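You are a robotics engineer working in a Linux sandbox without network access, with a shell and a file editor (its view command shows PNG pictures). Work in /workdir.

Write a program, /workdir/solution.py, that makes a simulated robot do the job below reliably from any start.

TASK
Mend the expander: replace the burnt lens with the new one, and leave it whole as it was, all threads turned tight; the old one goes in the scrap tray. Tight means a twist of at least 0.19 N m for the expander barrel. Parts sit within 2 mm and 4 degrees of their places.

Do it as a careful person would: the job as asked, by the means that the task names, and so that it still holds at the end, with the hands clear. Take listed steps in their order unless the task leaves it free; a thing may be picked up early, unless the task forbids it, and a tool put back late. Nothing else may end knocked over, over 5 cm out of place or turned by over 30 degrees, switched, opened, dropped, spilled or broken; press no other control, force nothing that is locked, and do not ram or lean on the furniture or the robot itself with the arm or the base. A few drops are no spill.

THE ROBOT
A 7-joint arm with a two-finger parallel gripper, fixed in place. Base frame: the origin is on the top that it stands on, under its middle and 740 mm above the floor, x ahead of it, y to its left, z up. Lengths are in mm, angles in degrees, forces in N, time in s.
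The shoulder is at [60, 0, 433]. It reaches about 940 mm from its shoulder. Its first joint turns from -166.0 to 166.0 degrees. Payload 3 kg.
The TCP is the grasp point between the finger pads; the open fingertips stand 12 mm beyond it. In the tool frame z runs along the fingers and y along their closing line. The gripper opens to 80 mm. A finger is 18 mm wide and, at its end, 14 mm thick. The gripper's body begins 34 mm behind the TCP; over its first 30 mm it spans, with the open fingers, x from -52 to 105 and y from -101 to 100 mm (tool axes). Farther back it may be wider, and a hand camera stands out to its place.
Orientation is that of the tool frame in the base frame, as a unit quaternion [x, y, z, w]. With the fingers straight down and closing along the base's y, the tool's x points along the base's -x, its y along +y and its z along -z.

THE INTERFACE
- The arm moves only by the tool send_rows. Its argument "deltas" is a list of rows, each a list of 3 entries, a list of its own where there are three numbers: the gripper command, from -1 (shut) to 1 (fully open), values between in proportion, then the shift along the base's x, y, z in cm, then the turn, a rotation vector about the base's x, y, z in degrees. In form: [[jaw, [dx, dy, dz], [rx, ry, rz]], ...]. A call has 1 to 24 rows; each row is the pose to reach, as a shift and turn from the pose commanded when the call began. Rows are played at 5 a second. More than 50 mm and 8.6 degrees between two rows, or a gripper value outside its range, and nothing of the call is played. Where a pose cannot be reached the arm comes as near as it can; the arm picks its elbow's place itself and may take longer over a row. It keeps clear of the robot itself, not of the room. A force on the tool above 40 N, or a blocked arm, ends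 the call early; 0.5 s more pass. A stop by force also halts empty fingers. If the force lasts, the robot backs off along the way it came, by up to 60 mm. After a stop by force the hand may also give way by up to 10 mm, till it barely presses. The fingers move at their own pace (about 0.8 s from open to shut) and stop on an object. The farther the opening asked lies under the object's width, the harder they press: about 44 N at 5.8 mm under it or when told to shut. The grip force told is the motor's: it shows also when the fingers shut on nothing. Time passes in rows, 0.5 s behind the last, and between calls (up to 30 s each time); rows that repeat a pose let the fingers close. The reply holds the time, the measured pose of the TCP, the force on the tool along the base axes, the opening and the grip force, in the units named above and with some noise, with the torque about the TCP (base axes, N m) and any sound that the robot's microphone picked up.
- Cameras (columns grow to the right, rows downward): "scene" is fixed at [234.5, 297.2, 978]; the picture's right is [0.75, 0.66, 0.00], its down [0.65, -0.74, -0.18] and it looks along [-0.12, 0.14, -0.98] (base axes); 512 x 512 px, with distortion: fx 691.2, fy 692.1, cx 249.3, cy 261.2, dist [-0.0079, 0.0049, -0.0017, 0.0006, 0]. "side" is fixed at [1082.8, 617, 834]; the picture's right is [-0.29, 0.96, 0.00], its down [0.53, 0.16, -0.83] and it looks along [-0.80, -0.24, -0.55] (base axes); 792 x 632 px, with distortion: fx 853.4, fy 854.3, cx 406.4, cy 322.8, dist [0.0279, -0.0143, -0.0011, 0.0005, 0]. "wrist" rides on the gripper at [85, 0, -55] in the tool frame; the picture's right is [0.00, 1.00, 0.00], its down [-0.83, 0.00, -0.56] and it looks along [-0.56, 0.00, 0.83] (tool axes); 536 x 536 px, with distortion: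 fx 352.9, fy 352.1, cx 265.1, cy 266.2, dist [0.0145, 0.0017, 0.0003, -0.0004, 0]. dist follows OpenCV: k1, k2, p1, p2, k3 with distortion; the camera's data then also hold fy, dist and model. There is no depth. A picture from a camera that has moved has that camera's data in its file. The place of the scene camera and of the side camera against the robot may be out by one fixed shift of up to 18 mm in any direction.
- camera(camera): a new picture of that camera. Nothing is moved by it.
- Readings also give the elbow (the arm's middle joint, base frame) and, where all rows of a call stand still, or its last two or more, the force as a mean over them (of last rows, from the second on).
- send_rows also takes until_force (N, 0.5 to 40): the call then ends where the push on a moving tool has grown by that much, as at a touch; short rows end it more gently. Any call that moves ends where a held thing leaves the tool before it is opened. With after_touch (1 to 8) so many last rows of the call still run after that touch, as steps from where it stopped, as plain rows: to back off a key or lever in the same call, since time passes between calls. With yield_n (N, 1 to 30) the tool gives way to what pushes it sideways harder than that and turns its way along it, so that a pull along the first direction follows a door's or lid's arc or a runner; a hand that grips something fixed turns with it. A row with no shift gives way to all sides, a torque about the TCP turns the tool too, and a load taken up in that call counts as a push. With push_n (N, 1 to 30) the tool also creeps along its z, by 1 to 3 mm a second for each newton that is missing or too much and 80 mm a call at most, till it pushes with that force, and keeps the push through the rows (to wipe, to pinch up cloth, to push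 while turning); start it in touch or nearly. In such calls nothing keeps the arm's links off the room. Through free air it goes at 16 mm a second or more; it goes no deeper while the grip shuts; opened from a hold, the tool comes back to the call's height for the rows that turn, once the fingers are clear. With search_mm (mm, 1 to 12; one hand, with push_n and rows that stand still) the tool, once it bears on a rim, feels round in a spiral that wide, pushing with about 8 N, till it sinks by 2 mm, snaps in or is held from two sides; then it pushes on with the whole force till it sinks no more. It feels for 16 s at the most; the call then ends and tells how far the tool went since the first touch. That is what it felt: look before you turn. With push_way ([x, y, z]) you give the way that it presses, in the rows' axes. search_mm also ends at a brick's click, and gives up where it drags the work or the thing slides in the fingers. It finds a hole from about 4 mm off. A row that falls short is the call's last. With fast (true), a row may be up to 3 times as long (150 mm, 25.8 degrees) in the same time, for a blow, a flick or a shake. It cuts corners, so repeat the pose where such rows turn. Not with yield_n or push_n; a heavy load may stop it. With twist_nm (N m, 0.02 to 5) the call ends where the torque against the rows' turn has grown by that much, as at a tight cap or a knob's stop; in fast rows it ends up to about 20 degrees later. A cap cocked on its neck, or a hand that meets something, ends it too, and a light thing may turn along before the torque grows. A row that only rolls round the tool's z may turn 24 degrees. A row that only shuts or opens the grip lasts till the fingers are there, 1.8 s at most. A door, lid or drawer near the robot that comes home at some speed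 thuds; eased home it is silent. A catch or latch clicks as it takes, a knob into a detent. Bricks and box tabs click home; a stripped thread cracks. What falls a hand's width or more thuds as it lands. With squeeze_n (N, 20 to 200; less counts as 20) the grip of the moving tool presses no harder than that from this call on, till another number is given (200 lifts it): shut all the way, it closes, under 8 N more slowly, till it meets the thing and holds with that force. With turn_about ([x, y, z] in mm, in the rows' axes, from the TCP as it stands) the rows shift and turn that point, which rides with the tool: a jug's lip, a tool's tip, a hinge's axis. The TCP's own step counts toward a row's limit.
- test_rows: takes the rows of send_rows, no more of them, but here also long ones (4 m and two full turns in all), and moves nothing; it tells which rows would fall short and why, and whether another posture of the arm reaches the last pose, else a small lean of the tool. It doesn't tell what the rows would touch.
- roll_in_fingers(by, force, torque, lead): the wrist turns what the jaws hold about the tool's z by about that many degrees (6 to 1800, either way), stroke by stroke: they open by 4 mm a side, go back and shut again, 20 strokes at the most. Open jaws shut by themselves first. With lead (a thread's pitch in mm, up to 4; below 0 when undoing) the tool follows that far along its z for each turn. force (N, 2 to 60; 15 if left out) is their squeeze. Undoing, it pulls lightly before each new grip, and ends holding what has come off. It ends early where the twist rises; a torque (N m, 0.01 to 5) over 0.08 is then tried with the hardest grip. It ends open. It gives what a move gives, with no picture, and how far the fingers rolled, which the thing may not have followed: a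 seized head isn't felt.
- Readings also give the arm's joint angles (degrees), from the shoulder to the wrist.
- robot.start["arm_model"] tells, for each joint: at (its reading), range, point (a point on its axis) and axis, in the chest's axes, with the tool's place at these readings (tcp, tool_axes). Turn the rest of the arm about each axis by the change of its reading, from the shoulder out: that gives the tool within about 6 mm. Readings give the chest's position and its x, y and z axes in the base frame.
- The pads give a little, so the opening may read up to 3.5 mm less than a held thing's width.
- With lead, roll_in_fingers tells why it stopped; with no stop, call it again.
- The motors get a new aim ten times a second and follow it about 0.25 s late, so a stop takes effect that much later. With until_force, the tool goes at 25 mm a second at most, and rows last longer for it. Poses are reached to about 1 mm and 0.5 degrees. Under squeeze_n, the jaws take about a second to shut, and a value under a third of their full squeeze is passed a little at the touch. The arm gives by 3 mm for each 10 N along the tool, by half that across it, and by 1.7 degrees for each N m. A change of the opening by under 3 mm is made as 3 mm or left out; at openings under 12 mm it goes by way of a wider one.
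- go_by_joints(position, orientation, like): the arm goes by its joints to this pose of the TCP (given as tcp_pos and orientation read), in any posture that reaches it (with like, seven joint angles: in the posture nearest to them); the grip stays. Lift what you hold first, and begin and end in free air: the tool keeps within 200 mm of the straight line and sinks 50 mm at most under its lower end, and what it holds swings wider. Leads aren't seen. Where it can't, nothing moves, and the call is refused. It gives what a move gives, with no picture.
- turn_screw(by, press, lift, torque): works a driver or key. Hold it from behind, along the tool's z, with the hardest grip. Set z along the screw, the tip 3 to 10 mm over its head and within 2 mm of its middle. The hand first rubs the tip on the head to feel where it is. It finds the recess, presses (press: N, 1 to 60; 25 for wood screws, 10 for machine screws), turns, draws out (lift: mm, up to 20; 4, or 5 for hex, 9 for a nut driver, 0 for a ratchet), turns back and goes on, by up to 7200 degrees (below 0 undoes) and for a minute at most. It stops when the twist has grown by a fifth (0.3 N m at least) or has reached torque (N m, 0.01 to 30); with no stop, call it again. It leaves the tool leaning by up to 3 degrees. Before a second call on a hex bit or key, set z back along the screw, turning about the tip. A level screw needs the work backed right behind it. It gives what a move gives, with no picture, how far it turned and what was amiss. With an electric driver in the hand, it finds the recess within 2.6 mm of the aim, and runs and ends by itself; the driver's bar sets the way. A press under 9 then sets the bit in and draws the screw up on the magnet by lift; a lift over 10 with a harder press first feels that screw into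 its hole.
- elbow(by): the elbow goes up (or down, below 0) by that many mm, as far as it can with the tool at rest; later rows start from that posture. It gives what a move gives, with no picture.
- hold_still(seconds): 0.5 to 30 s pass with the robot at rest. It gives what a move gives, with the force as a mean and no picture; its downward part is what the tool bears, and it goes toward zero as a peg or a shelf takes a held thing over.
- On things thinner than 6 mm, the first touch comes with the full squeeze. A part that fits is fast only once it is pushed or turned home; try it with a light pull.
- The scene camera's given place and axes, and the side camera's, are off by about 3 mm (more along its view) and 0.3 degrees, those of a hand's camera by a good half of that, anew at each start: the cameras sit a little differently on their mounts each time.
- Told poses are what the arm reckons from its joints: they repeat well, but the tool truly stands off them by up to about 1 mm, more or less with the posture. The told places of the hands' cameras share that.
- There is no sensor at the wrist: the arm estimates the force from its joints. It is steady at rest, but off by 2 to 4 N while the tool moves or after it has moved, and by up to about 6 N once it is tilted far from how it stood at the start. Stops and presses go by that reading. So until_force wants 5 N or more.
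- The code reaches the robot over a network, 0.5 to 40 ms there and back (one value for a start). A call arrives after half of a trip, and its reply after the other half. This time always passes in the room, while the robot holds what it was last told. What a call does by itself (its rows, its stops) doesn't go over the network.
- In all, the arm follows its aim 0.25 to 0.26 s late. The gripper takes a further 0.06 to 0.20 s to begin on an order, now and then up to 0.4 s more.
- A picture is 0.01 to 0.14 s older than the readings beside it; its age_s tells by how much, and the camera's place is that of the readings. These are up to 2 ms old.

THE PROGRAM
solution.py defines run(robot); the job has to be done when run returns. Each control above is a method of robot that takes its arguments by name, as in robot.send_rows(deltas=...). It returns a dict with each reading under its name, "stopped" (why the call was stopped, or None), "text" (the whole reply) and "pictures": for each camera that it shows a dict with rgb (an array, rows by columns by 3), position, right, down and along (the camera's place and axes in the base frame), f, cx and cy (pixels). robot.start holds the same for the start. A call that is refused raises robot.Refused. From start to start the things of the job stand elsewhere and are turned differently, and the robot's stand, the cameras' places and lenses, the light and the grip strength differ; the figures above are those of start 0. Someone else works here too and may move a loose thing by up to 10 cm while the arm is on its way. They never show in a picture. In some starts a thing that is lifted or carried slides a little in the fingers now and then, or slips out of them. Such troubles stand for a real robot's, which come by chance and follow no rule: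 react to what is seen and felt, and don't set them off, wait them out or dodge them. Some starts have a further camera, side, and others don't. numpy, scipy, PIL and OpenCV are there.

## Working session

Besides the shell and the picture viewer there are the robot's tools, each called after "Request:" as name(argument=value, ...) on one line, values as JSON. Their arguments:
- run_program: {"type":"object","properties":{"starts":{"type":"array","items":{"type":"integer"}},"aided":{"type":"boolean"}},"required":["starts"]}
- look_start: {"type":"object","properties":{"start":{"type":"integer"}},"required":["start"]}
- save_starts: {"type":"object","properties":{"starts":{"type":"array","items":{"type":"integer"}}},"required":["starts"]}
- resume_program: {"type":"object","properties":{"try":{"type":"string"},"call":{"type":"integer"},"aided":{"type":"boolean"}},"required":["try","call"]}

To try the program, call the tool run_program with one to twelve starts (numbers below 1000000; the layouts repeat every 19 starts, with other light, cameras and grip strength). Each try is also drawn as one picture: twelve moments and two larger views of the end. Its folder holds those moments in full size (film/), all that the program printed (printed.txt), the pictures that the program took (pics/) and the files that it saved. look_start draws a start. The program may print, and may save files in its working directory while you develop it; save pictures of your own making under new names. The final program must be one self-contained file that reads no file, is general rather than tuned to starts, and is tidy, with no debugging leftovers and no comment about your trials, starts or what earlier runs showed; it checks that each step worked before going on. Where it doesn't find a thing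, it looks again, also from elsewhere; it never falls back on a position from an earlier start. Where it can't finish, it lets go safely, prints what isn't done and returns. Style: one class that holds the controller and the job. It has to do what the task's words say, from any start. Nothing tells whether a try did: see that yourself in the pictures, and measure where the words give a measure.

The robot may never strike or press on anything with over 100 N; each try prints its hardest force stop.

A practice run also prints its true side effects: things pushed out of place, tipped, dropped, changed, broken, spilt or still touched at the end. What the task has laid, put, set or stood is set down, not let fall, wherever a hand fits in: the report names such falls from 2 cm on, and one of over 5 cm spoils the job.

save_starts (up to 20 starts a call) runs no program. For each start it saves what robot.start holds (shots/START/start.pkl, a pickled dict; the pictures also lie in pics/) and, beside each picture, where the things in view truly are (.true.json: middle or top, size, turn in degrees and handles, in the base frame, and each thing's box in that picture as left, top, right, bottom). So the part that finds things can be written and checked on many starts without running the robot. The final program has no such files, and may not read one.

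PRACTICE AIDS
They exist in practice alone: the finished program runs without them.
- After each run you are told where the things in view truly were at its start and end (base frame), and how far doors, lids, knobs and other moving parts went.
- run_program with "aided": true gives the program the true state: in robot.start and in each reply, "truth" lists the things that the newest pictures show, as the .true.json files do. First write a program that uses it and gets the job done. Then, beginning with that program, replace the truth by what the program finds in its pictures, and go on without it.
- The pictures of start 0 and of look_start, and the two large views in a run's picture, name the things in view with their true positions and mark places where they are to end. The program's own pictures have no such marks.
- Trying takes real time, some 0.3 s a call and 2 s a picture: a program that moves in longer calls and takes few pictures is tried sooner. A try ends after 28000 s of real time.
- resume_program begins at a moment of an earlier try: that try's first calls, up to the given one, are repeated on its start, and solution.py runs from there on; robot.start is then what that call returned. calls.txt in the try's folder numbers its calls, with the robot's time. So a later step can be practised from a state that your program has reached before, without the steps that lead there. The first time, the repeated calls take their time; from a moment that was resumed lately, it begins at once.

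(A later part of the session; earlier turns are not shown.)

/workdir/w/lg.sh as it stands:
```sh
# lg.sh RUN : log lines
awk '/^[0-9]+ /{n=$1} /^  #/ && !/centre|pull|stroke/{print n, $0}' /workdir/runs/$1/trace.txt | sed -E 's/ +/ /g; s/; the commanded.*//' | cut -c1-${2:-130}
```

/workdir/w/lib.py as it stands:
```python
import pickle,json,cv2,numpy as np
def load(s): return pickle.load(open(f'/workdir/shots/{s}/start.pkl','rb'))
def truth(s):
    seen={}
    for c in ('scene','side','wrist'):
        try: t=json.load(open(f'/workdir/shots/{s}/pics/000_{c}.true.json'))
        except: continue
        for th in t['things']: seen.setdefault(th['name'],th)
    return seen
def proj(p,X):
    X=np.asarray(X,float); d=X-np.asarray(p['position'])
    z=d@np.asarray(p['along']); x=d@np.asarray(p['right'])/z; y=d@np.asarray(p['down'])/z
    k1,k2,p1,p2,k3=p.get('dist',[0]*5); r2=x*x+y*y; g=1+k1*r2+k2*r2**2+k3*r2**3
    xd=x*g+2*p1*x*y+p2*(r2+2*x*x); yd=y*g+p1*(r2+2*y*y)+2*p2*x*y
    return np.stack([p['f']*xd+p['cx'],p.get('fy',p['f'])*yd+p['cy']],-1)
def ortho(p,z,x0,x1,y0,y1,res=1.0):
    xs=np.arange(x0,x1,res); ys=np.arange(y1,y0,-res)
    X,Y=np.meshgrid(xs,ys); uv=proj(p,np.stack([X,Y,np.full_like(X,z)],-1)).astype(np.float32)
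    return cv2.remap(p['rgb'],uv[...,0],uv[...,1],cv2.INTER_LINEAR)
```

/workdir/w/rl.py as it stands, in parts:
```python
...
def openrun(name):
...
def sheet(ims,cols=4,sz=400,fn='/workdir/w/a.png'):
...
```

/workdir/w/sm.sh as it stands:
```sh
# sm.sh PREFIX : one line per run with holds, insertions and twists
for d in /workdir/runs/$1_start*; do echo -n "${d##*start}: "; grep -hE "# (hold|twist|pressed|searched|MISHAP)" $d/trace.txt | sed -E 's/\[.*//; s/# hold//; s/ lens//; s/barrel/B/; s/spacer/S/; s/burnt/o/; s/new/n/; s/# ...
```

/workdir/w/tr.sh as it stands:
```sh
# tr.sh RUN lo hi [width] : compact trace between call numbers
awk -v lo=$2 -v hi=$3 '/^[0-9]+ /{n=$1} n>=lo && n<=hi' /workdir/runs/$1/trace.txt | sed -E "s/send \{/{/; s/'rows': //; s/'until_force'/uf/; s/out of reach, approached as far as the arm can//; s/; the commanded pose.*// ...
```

View /workdir/w/a.png

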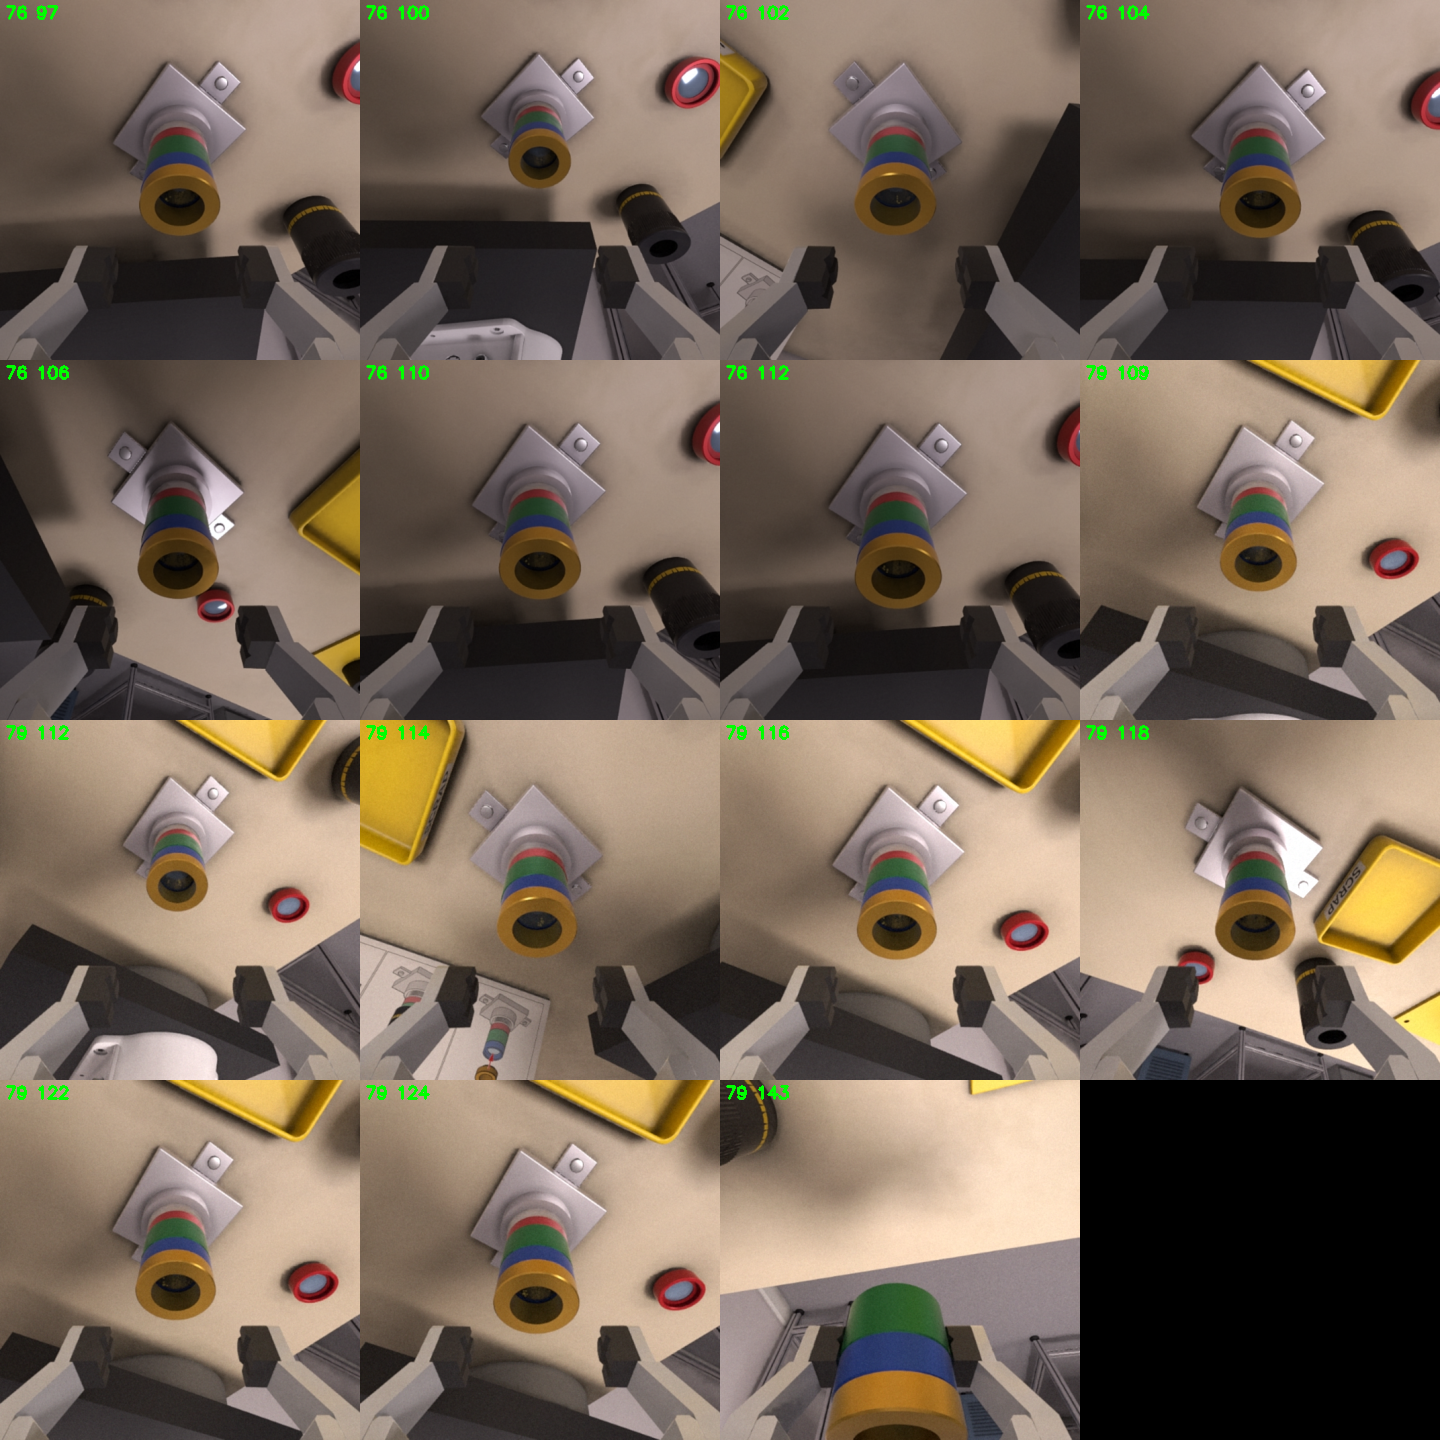

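Request:
run_program(starts=[110,111,112,113,114,115,116,117,118,119,120,121])

```text
start 110: the program ran to its end; ended at 484 s after 329 calls; force stops 0; side effects: none; picture: runs/048_start110/film.png
truly, at the start (base frame, mm): new lens middle [385.0, 212.0, 9.0], turned -87.0 degrees; output lens middle [200.0, 196.0, 83.0], turned 45.0 degrees; pressure ring middle [200.0, 196.0, 95.0], turned 45.0 degrees; expander barrel middle [200.0, 196.0, 69.0], turned 45.0 degrees; exp scrap top [305.0, 325.0, 4.0], turned -137.0 degrees; scrap tray middle [305.0, 325.0, 13.0], turned -137.0 degrees; guard roof middle [501.0, 447.0, 16.0], turned 45.0 degrees; slotted post middle [373.0, 525.0, 55.0], turned 43.0 degrees
truly, at the end (base frame, mm): new lens middle [200.0, 196.0, 46.0], turned -57.0 degrees; output lens middle [200.0, 196.0, 83.0], turned -43.0 degrees; pressure ring middle [199.0, 196.0, 95.0], turned -43.0 degrees; expander barrel middle [200.0, 196.0, 69.0], turned 95.0 degrees; burnt lens middle [307.0, 324.0, 13.0], turned -9.0 degrees; exp scrap top [305.0, 325.0, 4.0], turned -137.0 degrees; scrap tray middle [305.0, 325.0, 13.0], turned -137.0 degrees; expander leaflet middle [61.0, 472.0, 133.0], turned 44.0 degrees; slotted post middle [373.0, 525.0, 55.0], turned 43.0 degrees
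The expander is mended.

start 111: the program ran to its end; ended at 456 s after 288 calls; force stops 0; side effects: none; picture: runs/048_start111/film.png
truly, at the start (base frame, mm): new lens middle [27.0, -398.0, 9.0], turned -161.0 degrees; output lens middle [97.0, -280.0, 83.0], turned -90.0 degrees; pressure ring middle [97.0, -280.0, 95.0], turned -90.0 degrees; expander barrel middle [97.0, -280.0, 69.0], turned -90.0 degrees; exp scrap top [187.0, -436.0, 4.0], turned -84.0 degrees; guard roof middle [62.0, -670.0, 16.0], turned -90.0 degrees; scrap tray middle [187.0, -436.0, 13.0], turned -84.0 degrees; slotted post middle [207.0, -635.0, 55.0], turned -92.0 degrees
truly, at the end (base frame, mm): new lens middle [97.0, -281.0, 46.0], turned -161.0 degrees; output lens middle [97.0, -281.0, 83.0], turned -106.0 degrees; pressure ring middle [97.0, -280.0, 95.0], turned -106.0 degrees; expander barrel middle [97.0, -280.0, 69.0], turned -96.0 degrees; burnt lens middle [188.0, -437.0, 13.0], turned -146.0 degrees; exp scrap top [187.0, -436.0, 4.0], turned -84.0 degrees; scrap tray middle [187.0, -436.0, 13.0], turned -84.0 degrees; expander leaflet middle [381.0, -274.0, 133.0], turned -84.0 degrees; slotted post middle [207.0, -635.0, 55.0], turned -92.0 degrees
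  ! 190 send 160 row 6: the held thing left the tool; the comm []
Taking stock: the barrel has slipped out of the fingers.
The expander is mended.

start 112: the program ran to its end; ended at 428 s after 268 calls; force stops 0; side effects: none; picture: runs/048_start112/film.png
truly, at the start (base frame, mm): new lens middle [186.0, -254.0, 9.0], turned 31.0 degrees; output lens middle [97.0, -280.0, 83.0], turned -90.0 degrees; pressure ring middle [97.0, -280.0, 95.0], turned -90.0 degrees; expander barrel middle [97.0, -280.0, 69.0], turned -90.0 degrees; exp scrap top [101.0, -466.0, 4.0], turned -60.0 degrees; scrap tray middle [101.0, -466.0, 13.0], turned -60.0 degrees; guard roof middle [62.0, -670.0, 16.0], turned -90.0 degrees
truly, at the end (base frame, mm): new lens middle [97.0, -280.0, 46.0], turned 5.0 degrees; output lens middle [96.0, -281.0, 83.0], turned -131.0 degrees; pressure ring middle [97.0, -280.0, 95.0], turned -131.0 degrees; expander barrel middle [97.0, -280.0, 69.0], turned -85.0 degrees; burnt lens middle [100.0, -467.0, 13.0], turned -90.0 degrees; exp scrap top [101.0, -466.0, 4.0], turned -60.0 degrees; scrap tray middle [101.0, -466.0, 13.0], turned -60.0 degrees; slotted post middle [207.0, -635.0, 55.0], turned -92.0 degrees
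The expander is mended.

start 113: the program ran to its end; ended at 421 s after 270 calls; force stops 0; side effects: none; picture: runs/048_start113/film.png
truly, at the start (base frame, mm): new lens middle [273.0, -64.0, 9.0], turned -81.0 degrees; output lens middle [280.0, 97.0, 83.0], turned 0.0 degrees; pressure ring middle [280.0, 97.0, 95.0], turned 0.0 degrees; expander barrel middle [280.0, 97.0, 69.0], turned 0.0 degrees; exp scrap top [478.0, 146.0, 4.0], turned -116.0 degrees
truly, at the end (base frame, mm): new lens middle [280.0, 97.0, 46.0], turned -72.0 degrees; output lens middle [279.0, 97.0, 83.0], turned -12.0 degrees; pressure ring middle [279.0, 97.0, 95.0], turned -12.0 degrees; expander barrel middle [280.0, 97.0, 69.0], turned -43.0 degrees; burnt lens middle [480.0, 146.0, 13.0], turned -3.0 degrees; exp scrap top [478.0, 146.0, 4.0], turned -116.0 degrees; scrap tray middle [478.0, 146.0, 13.0], turned -116.0 degrees; slotted post middle [635.0, 207.0, 55.0], turned -2.0 degrees; expander leaflet middle [208.0, 384.0, 133.0], turned 12.0 degrees
The expander is mended.

start 114: the program ran to its end; ended at 408 s after 261 calls; force stops 0; side effects: none; picture: runs/048_start114/film.png
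truly, at the start (base frame, mm): new lens middle [234.0, 335.0, 9.0], turned 35.0 degrees; output lens middle [94.0, 302.0, 83.0], turned 45.0 degrees; pressure ring middle [94.0, 302.0, 95.0], turned 45.0 degrees; expander barrel middle [94.0, 302.0, 69.0], turned 45.0 degrees; exp scrap top [122.0, 473.0, 4.0], turned 52.0 degrees; scrap tray middle [122.0, 473.0, 13.0], turned 52.0 degrees; slotted post middle [267.0, 631.0, 55.0], turned 43.0 degrees; guard roof middle [394.0, 553.0, 16.0], turned 45.0 degrees
truly, at the end (base frame, mm): new lens middle [94.0, 302.0, 46.0], turned 90.0 degrees; output lens middle [93.0, 301.0, 83.0], turned 13.0 degrees; pressure ring middle [93.0, 301.0, 95.0], turned 13.0 degrees; expander barrel middle [94.0, 302.0, 69.0], turned 24.0 degrees; burnt lens middle [122.0, 473.0, 13.0], turned -33.0 degrees; exp scrap top [122.0, 473.0, 4.0], turned 52.0 degrees; scrap tray middle [122.0, 473.0, 13.0], turned 52.0 degrees; expander leaflet middle [-66.0, 603.0, 133.0], turned 42.0 degrees
The expander is mended.

start 115: the program ran to its end; ended at 408 s after 261 calls; force stops 0; side effects: none; picture: runs/048_start115/film.png
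truly, at the start (base frame, mm): new lens middle [30.0, -475.0, 9.0], turned 64.0 degrees; output lens middle [97.0, -280.0, 83.0], turned -90.0 degrees; pressure ring middle [97.0, -280.0, 95.0], turned -90.0 degrees; expander barrel middle [97.0, -280.0, 69.0], turned -90.0 degrees; exp scrap top [163.0, -451.0, 4.0], turned -103.0 degrees; scrap tray middle [163.0, -451.0, 13.0], turned -103.0 degrees; guard roof middle [62.0, -670.0, 16.0], turned -90.0 degrees; slotted post middle [207.0, -635.0, 55.0], turned -92.0 degrees
truly, at the end (base frame, mm): new lens middle [97.0, -280.0, 46.0], turned 60.0 degrees; output lens middle [97.0, -281.0, 83.0], turned -109.0 degrees; pressure ring middle [97.0, -280.0, 95.0], turned -109.0 degrees; expander barrel middle [97.0, -280.0, 69.0], turned -104.0 degrees; burnt lens middle [162.0, -451.0, 13.0], turned -168.0 degrees; exp scrap top [163.0, -451.0, 4.0], turned -103.0 degrees; scrap tray middle [163.0, -451.0, 13.0], turned -103.0 degrees; slotted post middle [207.0, -635.0, 55.0], turned -92.0 degrees
The expander is mended.

start 116: the program ran to its end; ended at 408 s after 258 calls; force stops 0; side effects: none; picture: runs/048_start116/film.png
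truly, at the start (base frame, mm): new lens middle [262.0, -25.0, 9.0], turned 94.0 degrees; output lens middle [280.0, 47.0, 83.0], turned 0.0 degrees; pressure ring middle [280.0, 47.0, 95.0], turned 0.0 degrees; expander barrel middle [280.0, 47.0, 69.0], turned 0.0 degrees; exp scrap top [495.0, 92.0, 4.0], turned -2.0 degrees; scrap tray middle [495.0, 92.0, 13.0], turned -2.0 degrees; slotted post middle [635.0, 157.0, 55.0], turned -2.0 degrees; guard roof middle [670.0, 12.0, 16.0], turned 0.0 degrees; beam dump middle [725.0, 157.0, 18.0], turned 0.0 degrees
truly, at the end (base frame, mm): new lens middle [279.0, 47.0, 46.0], turned 92.0 degrees; output lens middle [279.0, 47.0, 83.0], turned 144.0 degrees; pressure ring middle [279.0, 47.0, 95.0], turned 144.0 degrees; expander barrel middle [280.0, 47.0, 69.0], turned 6.0 degrees; burnt lens middle [495.0, 94.0, 13.0], turned 120.0 degrees; exp scrap top [495.0, 92.0, 4.0], turned -2.0 degrees; scrap tray middle [495.0, 92.0, 13.0], turned -2.0 degrees; slotted post middle [635.0, 157.0, 55.0], turned -2.0 degrees
The expander is mended.

start 117: the program ran to its end; ended at 429 s after 271 calls; force stops 0; side effects: none; picture: runs/048_start117/film.png
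truly, at the start (base frame, mm): new lens middle [297.0, -6.0, 9.0], turned 123.0 degrees; output lens middle [280.0, 147.0, 83.0], turned 0.0 degrees; pressure ring middle [280.0, 147.0, 95.0], turned 0.0 degrees; expander barrel middle [280.0, 147.0, 69.0], turned 0.0 degrees; exp scrap top [411.0, 175.0, 4.0], turned -78.0 degrees; expander leaflet middle [303.0, 429.0, 133.0], turned 12.0 degrees; scrap tray middle [411.0, 175.0, 13.0], turned -78.0 degrees
truly, at the end (base frame, mm): new lens middle [280.0, 147.0, 46.0], turned 131.0 degrees; output lens middle [280.0, 148.0, 83.0], turned -117.0 degrees; pressure ring middle [280.0, 148.0, 95.0], turned -117.0 degrees; expander barrel middle [280.0, 147.0, 69.0], turned -50.0 degrees; burnt lens middle [412.0, 175.0, 13.0], turned -63.0 degrees; exp scrap top [411.0, 175.0, 4.0], turned -78.0 degrees; expander leaflet middle [303.0, 429.0, 133.0], turned 12.0 degrees; scrap tray middle [411.0, 175.0, 13.0], turned -78.0 degrees; slotted post middle [635.0, 257.0, 55.0], turned -2.0 degrees
The expander is mended.

start 118: the program ran to its end; ended at 462 s after 292 calls; force stops 0; side effects: none; picture: runs/048_start118/film.png
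truly, at the start (base frame, mm): new lens middle [180.0, -280.0, 9.0], turned 153.0 degrees; output lens middle [97.0, -280.0, 83.0], turned -90.0 degrees; pressure ring middle [97.0, -280.0, 95.0], turned -90.0 degrees; expander barrel middle [97.0, -280.0, 69.0], turned -90.0 degrees; exp scrap top [174.0, -489.0, 4.0], turned -88.0 degrees; expander leaflet middle [364.0, -250.0, 133.0], turned -95.0 degrees
truly, at the end (base frame, mm): new lens middle [97.0, -281.0, 46.0], turned 177.0 degrees; output lens middle [97.0, -280.0, 83.0], turned -90.0 degrees; pressure ring middle [97.0, -279.0, 95.0], turned -90.0 degrees; expander barrel middle [97.0, -280.0, 69.0], turned -85.0 degrees; burnt lens middle [176.0, -492.0, 13.0], turned -116.0 degrees; exp scrap top [174.0, -489.0, 4.0], turned -88.0 degrees; scrap tray middle [174.0, -489.0, 13.0], turned -88.0 degrees; expander leaflet middle [364.0, -250.0, 133.0], turned -95.0 degrees; slotted post middle [207.0, -635.0, 55.0], turned -92.0 degrees
Taking stock: the barrel could not be taken where it was.
The expander is mended.

start 119: the program ran to its end; ended at 489 s after 328 calls; force stops 0; side effects: none; picture: runs/048_start119/film.png
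truly, at the start (base frame, mm): new lens middle [64.0, 331.0, 9.0], turned -2.0 degrees; output lens middle [129.0, 267.0, 83.0], turned 45.0 degrees; pressure ring middle [129.0, 267.0, 95.0], turned 45.0 degrees; expander barrel middle [129.0, 267.0, 69.0], turned 45.0 degrees; exp scrap top [282.0, 204.0, 4.0], turned -112.0 degrees; scrap tray middle [282.0, 204.0, 13.0], turned -112.0 degrees; guard roof middle [430.0, 518.0, 16.0], turned 45.0 degrees
truly, at the end (base frame, mm): new lens middle [130.0, 267.0, 46.0], turned 112.0 degrees; output lens middle [130.0, 267.0, 83.0], turned 12.0 degrees; pressure ring middle [130.0, 267.0, 95.0], turned 11.0 degrees; expander barrel middle [129.0, 267.0, 69.0], turned 33.0 degrees; burnt lens middle [282.0, 207.0, 13.0], turned 66.0 degrees; exp scrap top [282.0, 204.0, 4.0], turned -112.0 degrees; expander leaflet middle [-78.0, 444.0, 133.0], turned 54.0 degrees; slotted post middle [303.0, 595.0, 55.0], turned 43.0 degrees; scrap tray middle [282.0, 204.0, 13.0], turned -112.0 degrees
The expander is mended.

start 120: the program ran to its end; ended at 413 s after 260 calls; force stops 0; side effects: none; picture: runs/048_start120/film.png
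truly, at the start (base frame, mm): new lens middle [4.0, -293.0, 9.0], turned 114.0 degrees; output lens middle [97.0, -280.0, 83.0], turned -90.0 degrees; pressure ring middle [97.0, -280.0, 95.0], turned -90.0 degrees; expander barrel middle [97.0, -280.0, 69.0], turned -90.0 degrees; exp scrap top [118.0, -437.0, 4.0], turned 117.0 degrees; slotted post middle [207.0, -635.0, 55.0], turned -92.0 degrees; guard roof middle [62.0, -670.0, 16.0], turned -90.0 degrees; scrap tray middle [118.0, -437.0, 13.0], turned 117.0 degrees; beam dump middle [207.0, -725.0, 18.0], turned -90.0 degrees; knurled nut middle [-38.0, -817.0, 15.0], turned -90.0 degrees; knurled nut middle [-38.0, -859.0, 15.0], turned -90.0 degrees
truly, at the end (base frame, mm): new lens middle [97.0, -280.0, 46.0], turned 113.0 degrees; output lens middle [97.0, -281.0, 83.0], turned -112.0 degrees; pressure ring middle [97.0, -281.0, 95.0], turned -112.0 degrees; expander barrel middle [97.0, -280.0, 69.0], turned -66.0 degrees; burnt lens middle [118.0, -438.0, 13.0], turned -120.0 degrees; exp scrap top [118.0, -437.0, 4.0], turned 117.0 degrees; scrap tray middle [118.0, -437.0, 13.0], turned 117.0 degrees; expander leaflet middle [384.0, -355.0, 133.0], turned -93.0 degrees; slotted post middle [207.0, -635.0, 55.0], turned -92.0 degrees
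The expander is mended.

start 121: the program ran to its end; ended at 419 s after 265 calls; force stops 0; side effects: none; picture: runs/048_start121/film.png
truly, at the start (base frame, mm): new lens middle [347.0, -17.0, 9.0], turned 150.0 degrees; output lens middle [280.0, 97.0, 83.0], turned 0.0 degrees; pressure ring middle [280.0, 97.0, 95.0], turned 0.0 degrees; expander barrel middle [280.0, 97.0, 69.0], turned 0.0 degrees; exp scrap top [419.0, 124.0, 4.0], turned 118.0 degrees; scrap tray middle [419.0, 124.0, 13.0], turned 118.0 degrees; slotted post middle [635.0, 207.0, 55.0], turned -2.0 degrees; guard roof middle [670.0, 62.0, 16.0], turned 0.0 degrees; beam dump middle [725.0, 207.0, 18.0], turned 0.0 degrees; expander leaflet middle [304.0, 388.0, 133.0], turned 1.0 degrees
truly, at the end (base frame, mm): new lens middle [280.0, 97.0, 46.0], turned 151.0 degrees; output lens middle [280.0, 97.0, 83.0], turned 0.0 degrees; pressure ring middle [280.0, 97.0, 95.0], turned 0.0 degrees; expander barrel middle [280.0, 97.0, 69.0], turned -81.0 degrees; burnt lens middle [420.0, 117.0, 13.0], turned -40.0 degrees; exp scrap top [419.0, 124.0, 4.0], turned 118.0 degrees; scrap tray middle [419.0, 124.0, 13.0], turned 118.0 degrees; expander leaflet middle [304.0, 388.0, 133.0], turned 1.0 degrees; slotted post middle [635.0, 207.0, 55.0], turned -2.0 degrees
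The expander is mended.
```

```bash
cd /workdir; sh w/lg.sh 048_start111 150 | sed -n '14,24p'; echo; sh w/lg.sh 048_start118 150 | grep -A6 -B1 MISHAP; sh w/lg.sh 048_start118 | grep "lowered barrel" | head -1; sh w/sm.sh 048
```

```text
163 # inspect spacer [ -75.39 -495.81 0. ] [0.21 0.66 0. ] 1.0
174 # hold spacer 0.5 [ 0.04 0. -26.1 ]
176 # lowered spacer [ 97.02 -279.99 50. ] 0.2
179 # seated pressure ring [ 0.38 -0.2 ] 1.0
186 # inspect barrel [ -39.62 -255.69 0. ] [0.47 0.57 0. ] 0.91
190 # MISHAP the barrel has slipped out of the fingers
192 # identified ('barrel',) [ -35.74 -257.6 0. ]
201 # seated pressure ring [ 0.2 -0.65] 1.0
201 # stock ('new lens', 'spacer', 'output lens', 'pressure ring') {('burnt lens',): array([ 190.13, -435.28, 4. ]), ('barrel',): array([ -37.5 , -257
207 # inspect barrel [ -35.76 -257.42 0. ] [0.25 0.38 0. ] 0.92
214 # hold barrel -1.5 [ 0.46 0. -57.1 ]

183 # inspect barrel [ -40.09 -305.02 0. ] [0. 0. 0.] 0.0
187 # MISHAP the barrel could not be taken where it was
197 # seated pressure ring [-0.22 -0.79] 1.0
206 # identified ('barrel',) [ -94.03 -363.43 0. ]
206 # stock ('new lens', 'spacer', 'output lens', 'pressure ring') {('burnt lens',): array([ 178.15, -490.88, 4. ]), ('barrel',): array([ -94.03, -363
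213 # inspect barrel [ -94.78 -365.44 0. ] [0.3 0.37 0. ] 0.98
224 # hold barrel -0.75 [ -0.16 0. -58. ]
226 # lowered barrel [ 97.08 -280.06 97. ] -3.5
82 # lowered barrel [ -39.9 -303.9 0. ] -0.3
110:  B -0.5 S 0.25 o 1.5 n -0.25 n 0.0 pressed 0.0 S -0.75 B -0.5 twist 1450.81 0.03 -0.01 twist 1457.27 0.66 0.05
111:  B -1.5 S -0.75 o -1.0 n -0.75 S 0.5 MISHAP the B has slipped out of the fingers B -1.5 twist 1442.26 1.0 -0.07 twist 1446.28 0.97 0.03
112:  B -1.5 S -2.0 o -1.0 n -0.5 S 1.25 B -1.0 twist 1450.9 0.95 0.2
113:  B 0.5 S 0.0 o -0.25 n 0.5 S 0.0 B -1.25 twist 1445.49 0.67 -0.06
114:  B -1.75 S -1.25 o -0.75 n 0.0 S -0.5 B -2.0 twist 1446.94 0.73 -0.11
115:  B -2.25 S -0.25 o -0.75 n 0.25 S 0.25 B -0.25 twist 1446.6 1.0 -0.01
116:  B -2.25 S -1.5 o -2.0 n -1.25 S 0.5 B -1.5 twist 1450.49 0.74 0.05
117:  B -0.25 S -1.5 o -0.5 n -1.0 S 0.75 B -0.25 twist 1446.08 0.6 -0.06
118:  B -0.75 S -0.25 o 0.0 n 0.5 S 1.25 MISHAP the B could not be taken where it was B -0.75 twist 1453.09 0.65 -0.03
119:  B -1.75 S -1.0 o -0.25 n 1.0 n 1.75 S 1.5 B 0.5 twist 1442.82 1.29 0.1 twist 1447.08 1.18 0.0
120:  B -2.0 S 2.0 S -0.25 o -1.5 n 0.25 S 2.0 B -0.5 twist 1443.82 0.67 0.09
121:  B 2.0 S -0.75 o 1.0 n -0.25 S -0.5 B -1.0 twist 1441.61 1.21 0.04 twist 1445.37 1.33 0.0
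```

Request:
run_program(starts=[122,123,124,125,126,127,128,129,130,131,132,133])

```text
start 122: the program ran to its end; ended at 415 s after 260 calls; force stops 0; side effects: none; picture: runs/049_start122/film.png
truly, at the start (base frame, mm): new lens middle [270.0, 280.0, 9.0], turned 39.0 degrees; output lens middle [94.0, 302.0, 83.0], turned 45.0 degrees; pressure ring middle [94.0, 302.0, 95.0], turned 45.0 degrees; expander barrel middle [94.0, 302.0, 69.0], turned 45.0 degrees; exp scrap top [240.0, 414.0, 4.0], turned 160.0 degrees; scrap tray middle [240.0, 414.0, 13.0], turned 160.0 degrees; slotted post middle [267.0, 631.0, 55.0], turned 43.0 degrees; guard roof middle [395.0, 553.0, 16.0], turned 45.0 degrees; expander leaflet middle [-78.0, 431.0, 133.0], turned 55.0 degrees; beam dump middle [331.0, 694.0, 18.0], turned 45.0 degrees
truly, at the end (base frame, mm): new lens middle [94.0, 302.0, 46.0], turned 157.0 degrees; output lens middle [93.0, 301.0, 83.0], turned 45.0 degrees; pressure ring middle [93.0, 302.0, 95.0], turned 46.0 degrees; expander barrel middle [94.0, 302.0, 69.0], turned 6.0 degrees; burnt lens middle [241.0, 416.0, 13.0], turned -18.0 degrees; exp scrap top [240.0, 414.0, 4.0], turned 160.0 degrees; expander leaflet middle [-78.0, 431.0, 133.0], turned 55.0 degrees; scrap tray middle [240.0, 414.0, 13.0], turned 160.0 degrees
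The expander is mended.

start 123: the program ran to its end; ended at 409 s after 261 calls; force stops 0; side effects: none; picture: runs/049_start123/film.png
truly, at the start (base frame, mm): new lens middle [261.0, 327.0, 9.0], turned 105.0 degrees; output lens middle [94.0, 302.0, 83.0], turned 45.0 degrees; pressure ring middle [94.0, 302.0, 95.0], turned 45.0 degrees; expander barrel middle [94.0, 302.0, 69.0], turned 45.0 degrees; exp scrap top [178.0, 454.0, 4.0], turned 27.0 degrees; scrap tray middle [178.0, 454.0, 13.0], turned 27.0 degrees; guard roof middle [394.0, 553.0, 16.0], turned 45.0 degrees
truly, at the end (base frame, mm): new lens middle [94.0, 302.0, 46.0], turned 169.0 degrees; output lens middle [94.0, 302.0, 83.0], turned 19.0 degrees; pressure ring middle [94.0, 301.0, 95.0], turned 19.0 degrees; expander barrel middle [94.0, 302.0, 69.0], turned 25.0 degrees; burnt lens middle [178.0, 456.0, 13.0], turned 35.0 degrees; exp scrap top [179.0, 454.0, 4.0], turned 27.0 degrees; expander leaflet middle [-140.0, 460.0, 133.0], turned 42.0 degrees; scrap tray middle [179.0, 454.0, 13.0], turned 27.0 degrees
The expander is mended.

start 124: the program ran to its end; ended at 412 s after 258 calls; force stops 0; side effects: none; picture: runs/049_start124/film.png
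truly, at the start (base frame, mm): new lens middle [378.0, -21.0, 9.0], turned 133.0 degrees; output lens middle [280.0, 47.0, 83.0], turned 0.0 degrees; pressure ring middle [280.0, 47.0, 95.0], turned 0.0 degrees; expander barrel middle [280.0, 47.0, 69.0], turned 0.0 degrees; exp scrap top [496.0, 13.0, 4.0], turned -84.0 degrees; expander leaflet middle [258.0, 286.0, 133.0], turned -13.0 degrees; slotted post middle [635.0, 157.0, 55.0], turned -2.0 degrees
truly, at the end (base frame, mm): new lens middle [280.0, 47.0, 46.0], turned 133.0 degrees; output lens middle [281.0, 47.0, 83.0], turned -20.0 degrees; pressure ring middle [281.0, 46.0, 95.0], turned -20.0 degrees; expander barrel middle [280.0, 47.0, 69.0], turned -2.0 degrees; burnt lens middle [494.0, 14.0, 13.0], turned 132.0 degrees; exp scrap top [496.0, 13.0, 4.0], turned -84.0 degrees; scrap tray middle [496.0, 13.0, 13.0], turned -84.0 degrees; slotted post middle [635.0, 157.0, 55.0], turned -2.0 degrees; expander leaflet middle [258.0, 286.0, 133.0], turned -13.0 degrees
The expander is mended.

start 125: the program ran to its end; ended at 414 s after 261 calls; force stops 0; side effects: none; picture: runs/049_start125/film.png
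truly, at the start (base frame, mm): new lens middle [168.0, -356.0, 9.0], turned -170.0 degrees; output lens middle [97.0, -280.0, 83.0], turned -90.0 degrees; pressure ring middle [97.0, -280.0, 95.0], turned -90.0 degrees; expander barrel middle [97.0, -280.0, 69.0], turned -90.0 degrees; exp scrap top [30.0, -448.0, 4.0], turned -21.0 degrees; scrap tray middle [30.0, -448.0, 13.0], turned -21.0 degrees; guard roof middle [62.0, -670.0, 16.0], turned -90.0 degrees; knurled nut middle [-38.0, -817.0, 15.0], turned -90.0 degrees
truly, at the end (base frame, mm): new lens middle [97.0, -280.0, 46.0], turned -150.0 degrees; output lens middle [97.0, -280.0, 83.0], turned -152.0 degrees; pressure ring middle [97.0, -280.0, 95.0], turned -152.0 degrees; expander barrel middle [97.0, -280.0, 69.0], turned -105.0 degrees; burnt lens middle [30.0, -449.0, 13.0], turned -171.0 degrees; exp scrap top [30.0, -448.0, 4.0], turned -21.0 degrees; expander leaflet middle [337.0, -291.0, 133.0], turned -97.0 degrees; scrap tray middle [30.0, -448.0, 13.0], turned -21.0 degrees; slotted post middle [207.0, -635.0, 55.0], turned -92.0 degrees
The expander is mended.

start 126: the program ran to its end; ended at 373 s after 238 calls; force stops 0; side effects: none; picture: runs/049_start126/film.png
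truly, at the start (base frame, mm): new lens middle [49.0, 348.0, 9.0], turned -9.0 degrees; output lens middle [153.0, 330.0, 83.0], turned 90.0 degrees; pressure ring middle [153.0, 330.0, 95.0], turned 90.0 degrees; expander barrel middle [153.0, 330.0, 69.0], turned 90.0 degrees; exp scrap top [129.0, 543.0, 4.0], turned 88.0 degrees; expander leaflet middle [-131.0, 447.0, 133.0], turned 99.0 degrees; slotted post middle [43.0, 685.0, 55.0], turned 88.0 degrees; scrap tray middle [129.0, 543.0, 13.0], turned 88.0 degrees
truly, at the end (base frame, mm): new lens middle [153.0, 330.0, 46.0], turned -8.0 degrees; output lens middle [154.0, 331.0, 83.0], turned 91.0 degrees; pressure ring middle [154.0, 331.0, 95.0], turned 91.0 degrees; expander barrel middle [153.0, 330.0, 69.0], turned -178.0 degrees; burnt lens middle [129.0, 544.0, 13.0], turned 117.0 degrees; exp scrap top [129.0, 543.0, 4.0], turned 88.0 degrees; scrap tray middle [129.0, 543.0, 13.0], turned 88.0 degrees; expander leaflet middle [-131.0, 447.0, 133.0], turned 99.0 degrees
The expander is mended.

start 127: the program ran to its end; ended at 418 s after 260 calls; force stops 0; side effects: none; picture: runs/049_start127/film.png
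truly, at the start (base frame, mm): new lens middle [441.0, -29.0, 9.0], turned 178.0 degrees; output lens middle [280.0, 47.0, 83.0], turned 0.0 degrees; pressure ring middle [280.0, 47.0, 95.0], turned 0.0 degrees; expander barrel middle [280.0, 47.0, 69.0], turned 0.0 degrees; exp scrap top [401.0, 124.0, 4.0], turned -67.0 degrees
truly, at the end (base frame, mm): new lens middle [280.0, 47.0, 46.0], turned 154.0 degrees; output lens middle [280.0, 46.0, 83.0], turned -20.0 degrees; pressure ring middle [280.0, 46.0, 95.0], turned -20.0 degrees; expander barrel middle [280.0, 47.0, 69.0], turned 6.0 degrees; burnt lens middle [401.0, 124.0, 13.0], turned -96.0 degrees; exp scrap top [401.0, 124.0, 4.0], turned -67.0 degrees; scrap tray middle [401.0, 124.0, 13.0], turned -67.0 degrees; expander leaflet middle [409.0, 341.0, 133.0], turned 6.0 degrees; slotted post middle [635.0, 157.0, 55.0], turned -2.0 degrees
The expander is mended.

start 128: the program ran to its end; ended at 460 s after 291 calls; force stops 0; side effects: none; picture: runs/049_start128/film.png
truly, at the start (base frame, mm): new lens middle [38.0, -449.0, 9.0], turned 152.0 degrees; output lens middle [97.0, -280.0, 83.0], turned -90.0 degrees; pressure ring middle [97.0, -280.0, 95.0], turned -90.0 degrees; expander barrel middle [97.0, -280.0, 69.0], turned -90.0 degrees; exp scrap top [206.0, -402.0, 4.0], turned -53.0 degrees; expander leaflet middle [403.0, -389.0, 133.0], turned -88.0 degrees; scrap tray middle [206.0, -402.0, 13.0], turned -53.0 degrees
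truly, at the end (base frame, mm): new lens middle [97.0, -280.0, 46.0], turned 152.0 degrees; output lens middle [98.0, -279.0, 83.0], turned -112.0 degrees; pressure ring middle [97.0, -280.0, 95.0], turned -113.0 degrees; expander barrel middle [97.0, -280.0, 69.0], turned -59.0 degrees; burnt lens middle [204.0, -402.0, 13.0], turned 153.0 degrees; exp scrap top [206.0, -402.0, 4.0], turned -53.0 degrees; scrap tray middle [206.0, -402.0, 13.0], turned -53.0 degrees; expander leaflet middle [403.0, -389.0, 133.0], turned -88.0 degrees; slotted post middle [207.0, -635.0, 55.0], turned -92.0 degrees
  ! 78 send 169 row 5: the held thing left the tool; the comm []
Taking stock: the barrel has slipped out of the fingers.
The expander is mended.

start 129: the program ran to its end; ended at 372 s after 247 calls; force stops 0; side effects: none; picture: runs/049_start129/film.png
truly, at the start (base frame, mm): new lens middle [384.0, 212.0, 9.0], turned -87.0 degrees; output lens middle [200.0, 196.0, 83.0], turned 45.0 degrees; pressure ring middle [200.0, 196.0, 95.0], turned 45.0 degrees; expander barrel middle [200.0, 196.0, 69.0], turned 45.0 degrees; exp scrap top [305.0, 326.0, 4.0], turned -137.0 degrees; expander leaflet middle [61.0, 472.0, 133.0], turned 44.0 degrees; slotted post middle [373.0, 525.0, 55.0], turned 43.0 degrees; scrap tray middle [305.0, 326.0, 13.0], turned -137.0 degrees
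truly, at the end (base frame, mm): new lens middle [384.0, 212.0, 9.0], turned -87.0 degrees; spacer tube middle [240.0, 265.0, 15.0], turned 0.0 degrees; output lens middle [200.0, 363.0, 18.0], turned 27.0 degrees; pressure ring middle [184.0, 350.0, 8.0], turned 27.0 degrees; expander barrel middle [296.0, 91.0, 39.0], turned 96.0 degrees; burnt lens middle [200.0, 196.0, 46.0], turned 45.0 degrees; exp scrap top [305.0, 326.0, 4.0], turned -137.0 degrees; scrap tray middle [305.0, 326.0, 13.0], turned -137.0 degrees; expander leaflet middle [61.0, 472.0, 133.0], turned 44.0 degrees; slotted post middle [373.0, 525.0, 55.0], turned 43.0 degrees
  ! 128 go_b 146 the held thing left the tool; the commanded p ['heard: thud']
Taking stock: the spacer has slipped out of the fingers.
Taking stock: not found standing upright: pressure ring.
Taking stock: not found standing upright: pressure ring.
Taking stock: not found standing upright: pressure ring.
Stopped: not found standing upright: pressure ring.
Not done: the burnt lens is not in the scrap tray; the new lens is not fitted; the expander is not whole; the barrel has not been tightened.

start 130: the program ran to its end; ended at 425 s after 272 calls; force stops 0; side effects: none; picture: runs/049_start130/film.png
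truly, at the start (base frame, mm): new lens middle [27.0, -398.0, 9.0], turned -161.0 degrees; output lens middle [97.0, -280.0, 83.0], turned -90.0 degrees; pressure ring middle [97.0, -280.0, 95.0], turned -90.0 degrees; expander barrel middle [97.0, -280.0, 69.0], turned -90.0 degrees; exp scrap top [188.0, -436.0, 4.0], turned -84.0 degrees; expander leaflet middle [381.0, -274.0, 133.0], turned -84.0 degrees; scrap tray middle [188.0, -436.0, 13.0], turned -84.0 degrees
truly, at the end (base frame, mm): new lens middle [97.0, -281.0, 46.0], turned -159.0 degrees; output lens middle [97.0, -281.0, 83.0], turned -107.0 degrees; pressure ring middle [97.0, -280.0, 95.0], turned -107.0 degrees; expander barrel middle [97.0, -280.0, 69.0], turned -63.0 degrees; burnt lens middle [185.0, -436.0, 13.0], turned -135.0 degrees; exp scrap top [188.0, -436.0, 4.0], turned -84.0 degrees; scrap tray middle [188.0, -436.0, 13.0], turned -84.0 degrees; expander leaflet middle [381.0, -274.0, 133.0], turned -84.0 degrees; slotted post middle [207.0, -635.0, 55.0], turned -92.0 degrees
The expander is mended.

start 131: the program ran to its end; ended at 416 s after 260 calls; force stops 0; side effects: none; picture: runs/049_start131/film.png
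truly, at the start (base frame, mm): new lens middle [186.0, -254.0, 9.0], turned 31.0 degrees; output lens middle [97.0, -280.0, 83.0], turned -90.0 degrees; pressure ring middle [97.0, -280.0, 95.0], turned -90.0 degrees; expander barrel middle [97.0, -280.0, 69.0], turned -90.0 degrees; exp scrap top [101.0, -466.0, 4.0], turned -60.0 degrees
truly, at the end (base frame, mm): new lens middle [97.0, -280.0, 46.0], turned 37.0 degrees; output lens middle [97.0, -281.0, 83.0], turned -129.0 degrees; pressure ring middle [97.0, -280.0, 95.0], turned -129.0 degrees; expander barrel middle [97.0, -280.0, 69.0], turned -83.0 degrees; burnt lens middle [101.0, -468.0, 13.0], turned -81.0 degrees; exp scrap top [101.0, -466.0, 4.0], turned -60.0 degrees; scrap tray middle [101.0, -466.0, 13.0], turned -60.0 degrees; slotted post middle [207.0, -635.0, 55.0], turned -92.0 degrees
The expander is mended.

start 132: the program ran to its end; ended at 438 s after 271 calls; force stops 0; side effects: none; picture: runs/049_start132/film.png
truly, at the start (base frame, mm): new lens middle [273.0, -64.0, 9.0], turned -81.0 degrees; output lens middle [280.0, 97.0, 83.0], turned 0.0 degrees; pressure ring middle [280.0, 97.0, 95.0], turned 0.0 degrees; expander barrel middle [280.0, 97.0, 69.0], turned 0.0 degrees; exp scrap top [478.0, 146.0, 4.0], turned -116.0 degrees; expander leaflet middle [209.0, 384.0, 133.0], turned 12.0 degrees; scrap tray middle [478.0, 146.0, 13.0], turned -116.0 degrees; slotted post middle [635.0, 207.0, 55.0], turned -2.0 degrees
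truly, at the end (base frame, mm): new lens middle [280.0, 97.0, 46.0], turned -66.0 degrees; output lens middle [281.0, 97.0, 83.0], turned -9.0 degrees; pressure ring middle [281.0, 97.0, 95.0], turned -9.0 degrees; expander barrel middle [280.0, 97.0, 69.0], turned -45.0 degrees; burnt lens middle [479.0, 147.0, 13.0], turned -3.0 degrees; exp scrap top [478.0, 146.0, 4.0], turned -116.0 degrees; scrap tray middle [478.0, 146.0, 13.0], turned -116.0 degrees; slotted post middle [635.0, 207.0, 55.0], turned -2.0 degrees; expander leaflet middle [209.0, 384.0, 133.0], turned 12.0 degrees
The expander is mended.

start 133: the program ran to its end; ended at 419 s after 259 calls; force stops 0; side effects: none; picture: runs/049_start133/film.png
truly, at the start (base frame, mm): new lens middle [234.0, 335.0, 9.0], turned 35.0 degrees; output lens middle [94.0, 302.0, 83.0], turned 45.0 degrees; pressure ring middle [94.0, 302.0, 95.0], turned 45.0 degrees; expander barrel middle [94.0, 302.0, 69.0], turned 45.0 degrees; exp scrap top [122.0, 473.0, 4.0], turned 52.0 degrees; scrap tray middle [122.0, 473.0, 13.0], turned 52.0 degrees; expander leaflet middle [-66.0, 604.0, 133.0], turned 42.0 degrees
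truly, at the end (base frame, mm): new lens middle [93.0, 302.0, 46.0], turned 88.0 degrees; output lens middle [93.0, 302.0, 83.0], turned 21.0 degrees; pressure ring middle [93.0, 301.0, 95.0], turned 21.0 degrees; expander barrel middle [94.0, 302.0, 69.0], turned 20.0 degrees; burnt lens middle [121.0, 473.0, 13.0], turned 147.0 degrees; exp scrap top [122.0, 473.0, 4.0], turned 52.0 degrees; scrap tray middle [122.0, 473.0, 13.0], turned 52.0 degrees; expander leaflet middle [-66.0, 604.0, 133.0], turned 42.0 degrees
The expander is mended.
```

```bash
cd /workdir; sh w/tr.sh 049_start129 120 134 200 | grep -v test_rows; sh w/lg.sh 049_start129 200 | sed -n '4,14p'; cat > w/t10.py <<'E'
from rl import *
e,P=openrun('049_start129')
ks=[k for k in sorted(P) if 119<=k<=165]
print(ks)
sheet([(k,P[k]['rgb']) for k in ks[:12]],cols=4,sz=450)
E
cd w; python3 t10.py
```

```text
120 camera []
121 {uf: 10,(1,0.35,[0.4,-0.0,-7.4])} R228 t171.8 p[199.9,196.1,132.8] yaw 51.2 tilt 0.4 F[2.0,-0.5,1.7] w54.0 0.0 q[61,18,-20,156,-135,-9,-53]  
122 camera []
  # inspect spacer [200.03 195.99  50.  ] [-0.02  0.16  0.  ] 1.0
123 {uf: 8,(11,0.35,[0.1,-0.1,-51.8])} R232 t175.1 p[200.3,196.1,81.0] yaw 51.8 tilt 0.3 F[3.3,0.8,1.3] w54.0 0.1 q[39,28,1,152,-138,1,-52]  
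124 {uf: 8,(3,0.35,[-0.3,-0.1,-5.0])} R233 t176.2 p[199.8,196.1,75.2] yaw 51.4 tilt 0.4 F[2.8,0.6,0.9] w54.0 0.1 q[38,29,1,151,-138,1,-52]  
125 {'squeeze_n': 40,(2,-1.0,[0.0,0.0,0.0])} R237 t177.5 p[199.9,196.0,75.2] yaw 51.4 tilt 0.4 F[2.9,0.5,1.1] w41.4 43.0 q[38,29,1,151,-138,1,-52]  
126 {(4,-1.0,[0.0,0.0,72.0])} R241 t179.0 p[199.6,196.1,148.5] yaw 51.4 tilt 0.4 F[1.5,1.7,-0.3] w41.4 43.4 q[76,16,-34,156,-135,-13,-51]  
127 go_b {} R247 t180.4 p[210.4,247.5,145.9] yaw 27.2 tilt 5.2 F[0.3,-0.8,-0.9] w41.4 42.6 q[68,15,-27,157,-109,-9,-54]  
128 go_b {} R252 t181.7 p[213.3,284.1,145.8] yaw 12.3 tilt 7.3 F[0.9,0.5,1.0] w0.0 32.9 q[67,15,-22,159,-88,-6,-56] the held thing left the tool
  # MISHAP the spacer has slipped out of the fingers
129 {(2,np.float64(0.25),[0.0,0.0,0.0])} R253 t183.4 p[213.3,284.0,145.7] yaw 12.3 tilt 7.3 F[1.0,0.5,1.2] w49.7 0.1 q[67,15,-22,159,-88,-6,-56]  
130 camera []
  # identified ('output lens',) [197.24 365.3    0.  ]
  # identified ('spacer',) [240.72 264.53   0.  ]
131 go_b {} R261 t187.9 p[206.9,239.9,143.1] yaw 7.5 tilt 4.7 F[0.9,0.1,-0.5] w49.7 0.1 q[62,15,-20,157,-116,-8,-28]  
132 go_b {} R262 t189.3 p[200.1,195.7,140.8] yaw 8.9 tilt 0.2 F[2.4,0.5,1.7] w49.7 0.1 q[67,17,-24,155,-140,-11,-3]  
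133 {(2,np.float64(0.25),[-0.1,0.3,45.2])} R263 t190.4 p[199.6,196.3,186.3] yaw 9.1 tilt 0.2 F[1.5,-0.6,0.2] w49.7 0.1 q[92,11,-45,154,-154,-19,13]  
134 camera []
122 # inspect spacer [200.03 195.99 50. ] [-0.02 0.16 0. ] 1.0
128 # MISHAP the spacer has slipped out of the fingers
130 # identified ('output lens',) [197.24 365.3 0. ]
130 # identified ('spacer',) [240.72 264.53 0. ]
140 # seated burnt lens [0.71 0.4 ] 1.0
157 # stock ('burnt lens',) {('new lens',): array([383.32, 212.54, 0. ]), ('barrel',): array([296.76, 92.33, 0. ]), ('output lens',): array([197.24, 365.3 , 0. ]), ('spacer',): array([241.44, 266.68, 
157 # MISHAP not found standing upright: pressure ring
170 # seated burnt lens [0.52 0.39] 1.0
187 # stock ('burnt lens',) {('new lens',): array([384.47, 211.41, 0. ]), ('barrel',): array([294.84, 91.67, 0. ]), ('output lens',): array([198.12, 363.57, 0. ]), ('spacer',): array([241.31, 266.41, 
187 # MISHAP not found standing upright: pressure ring
200 # seated burnt lens [0.67 0.09] 1.0
[120, 122, 130, 134, 136, 138, 140, 145, 147, 149, 151, 153, 155, 157, 158, 164]
```

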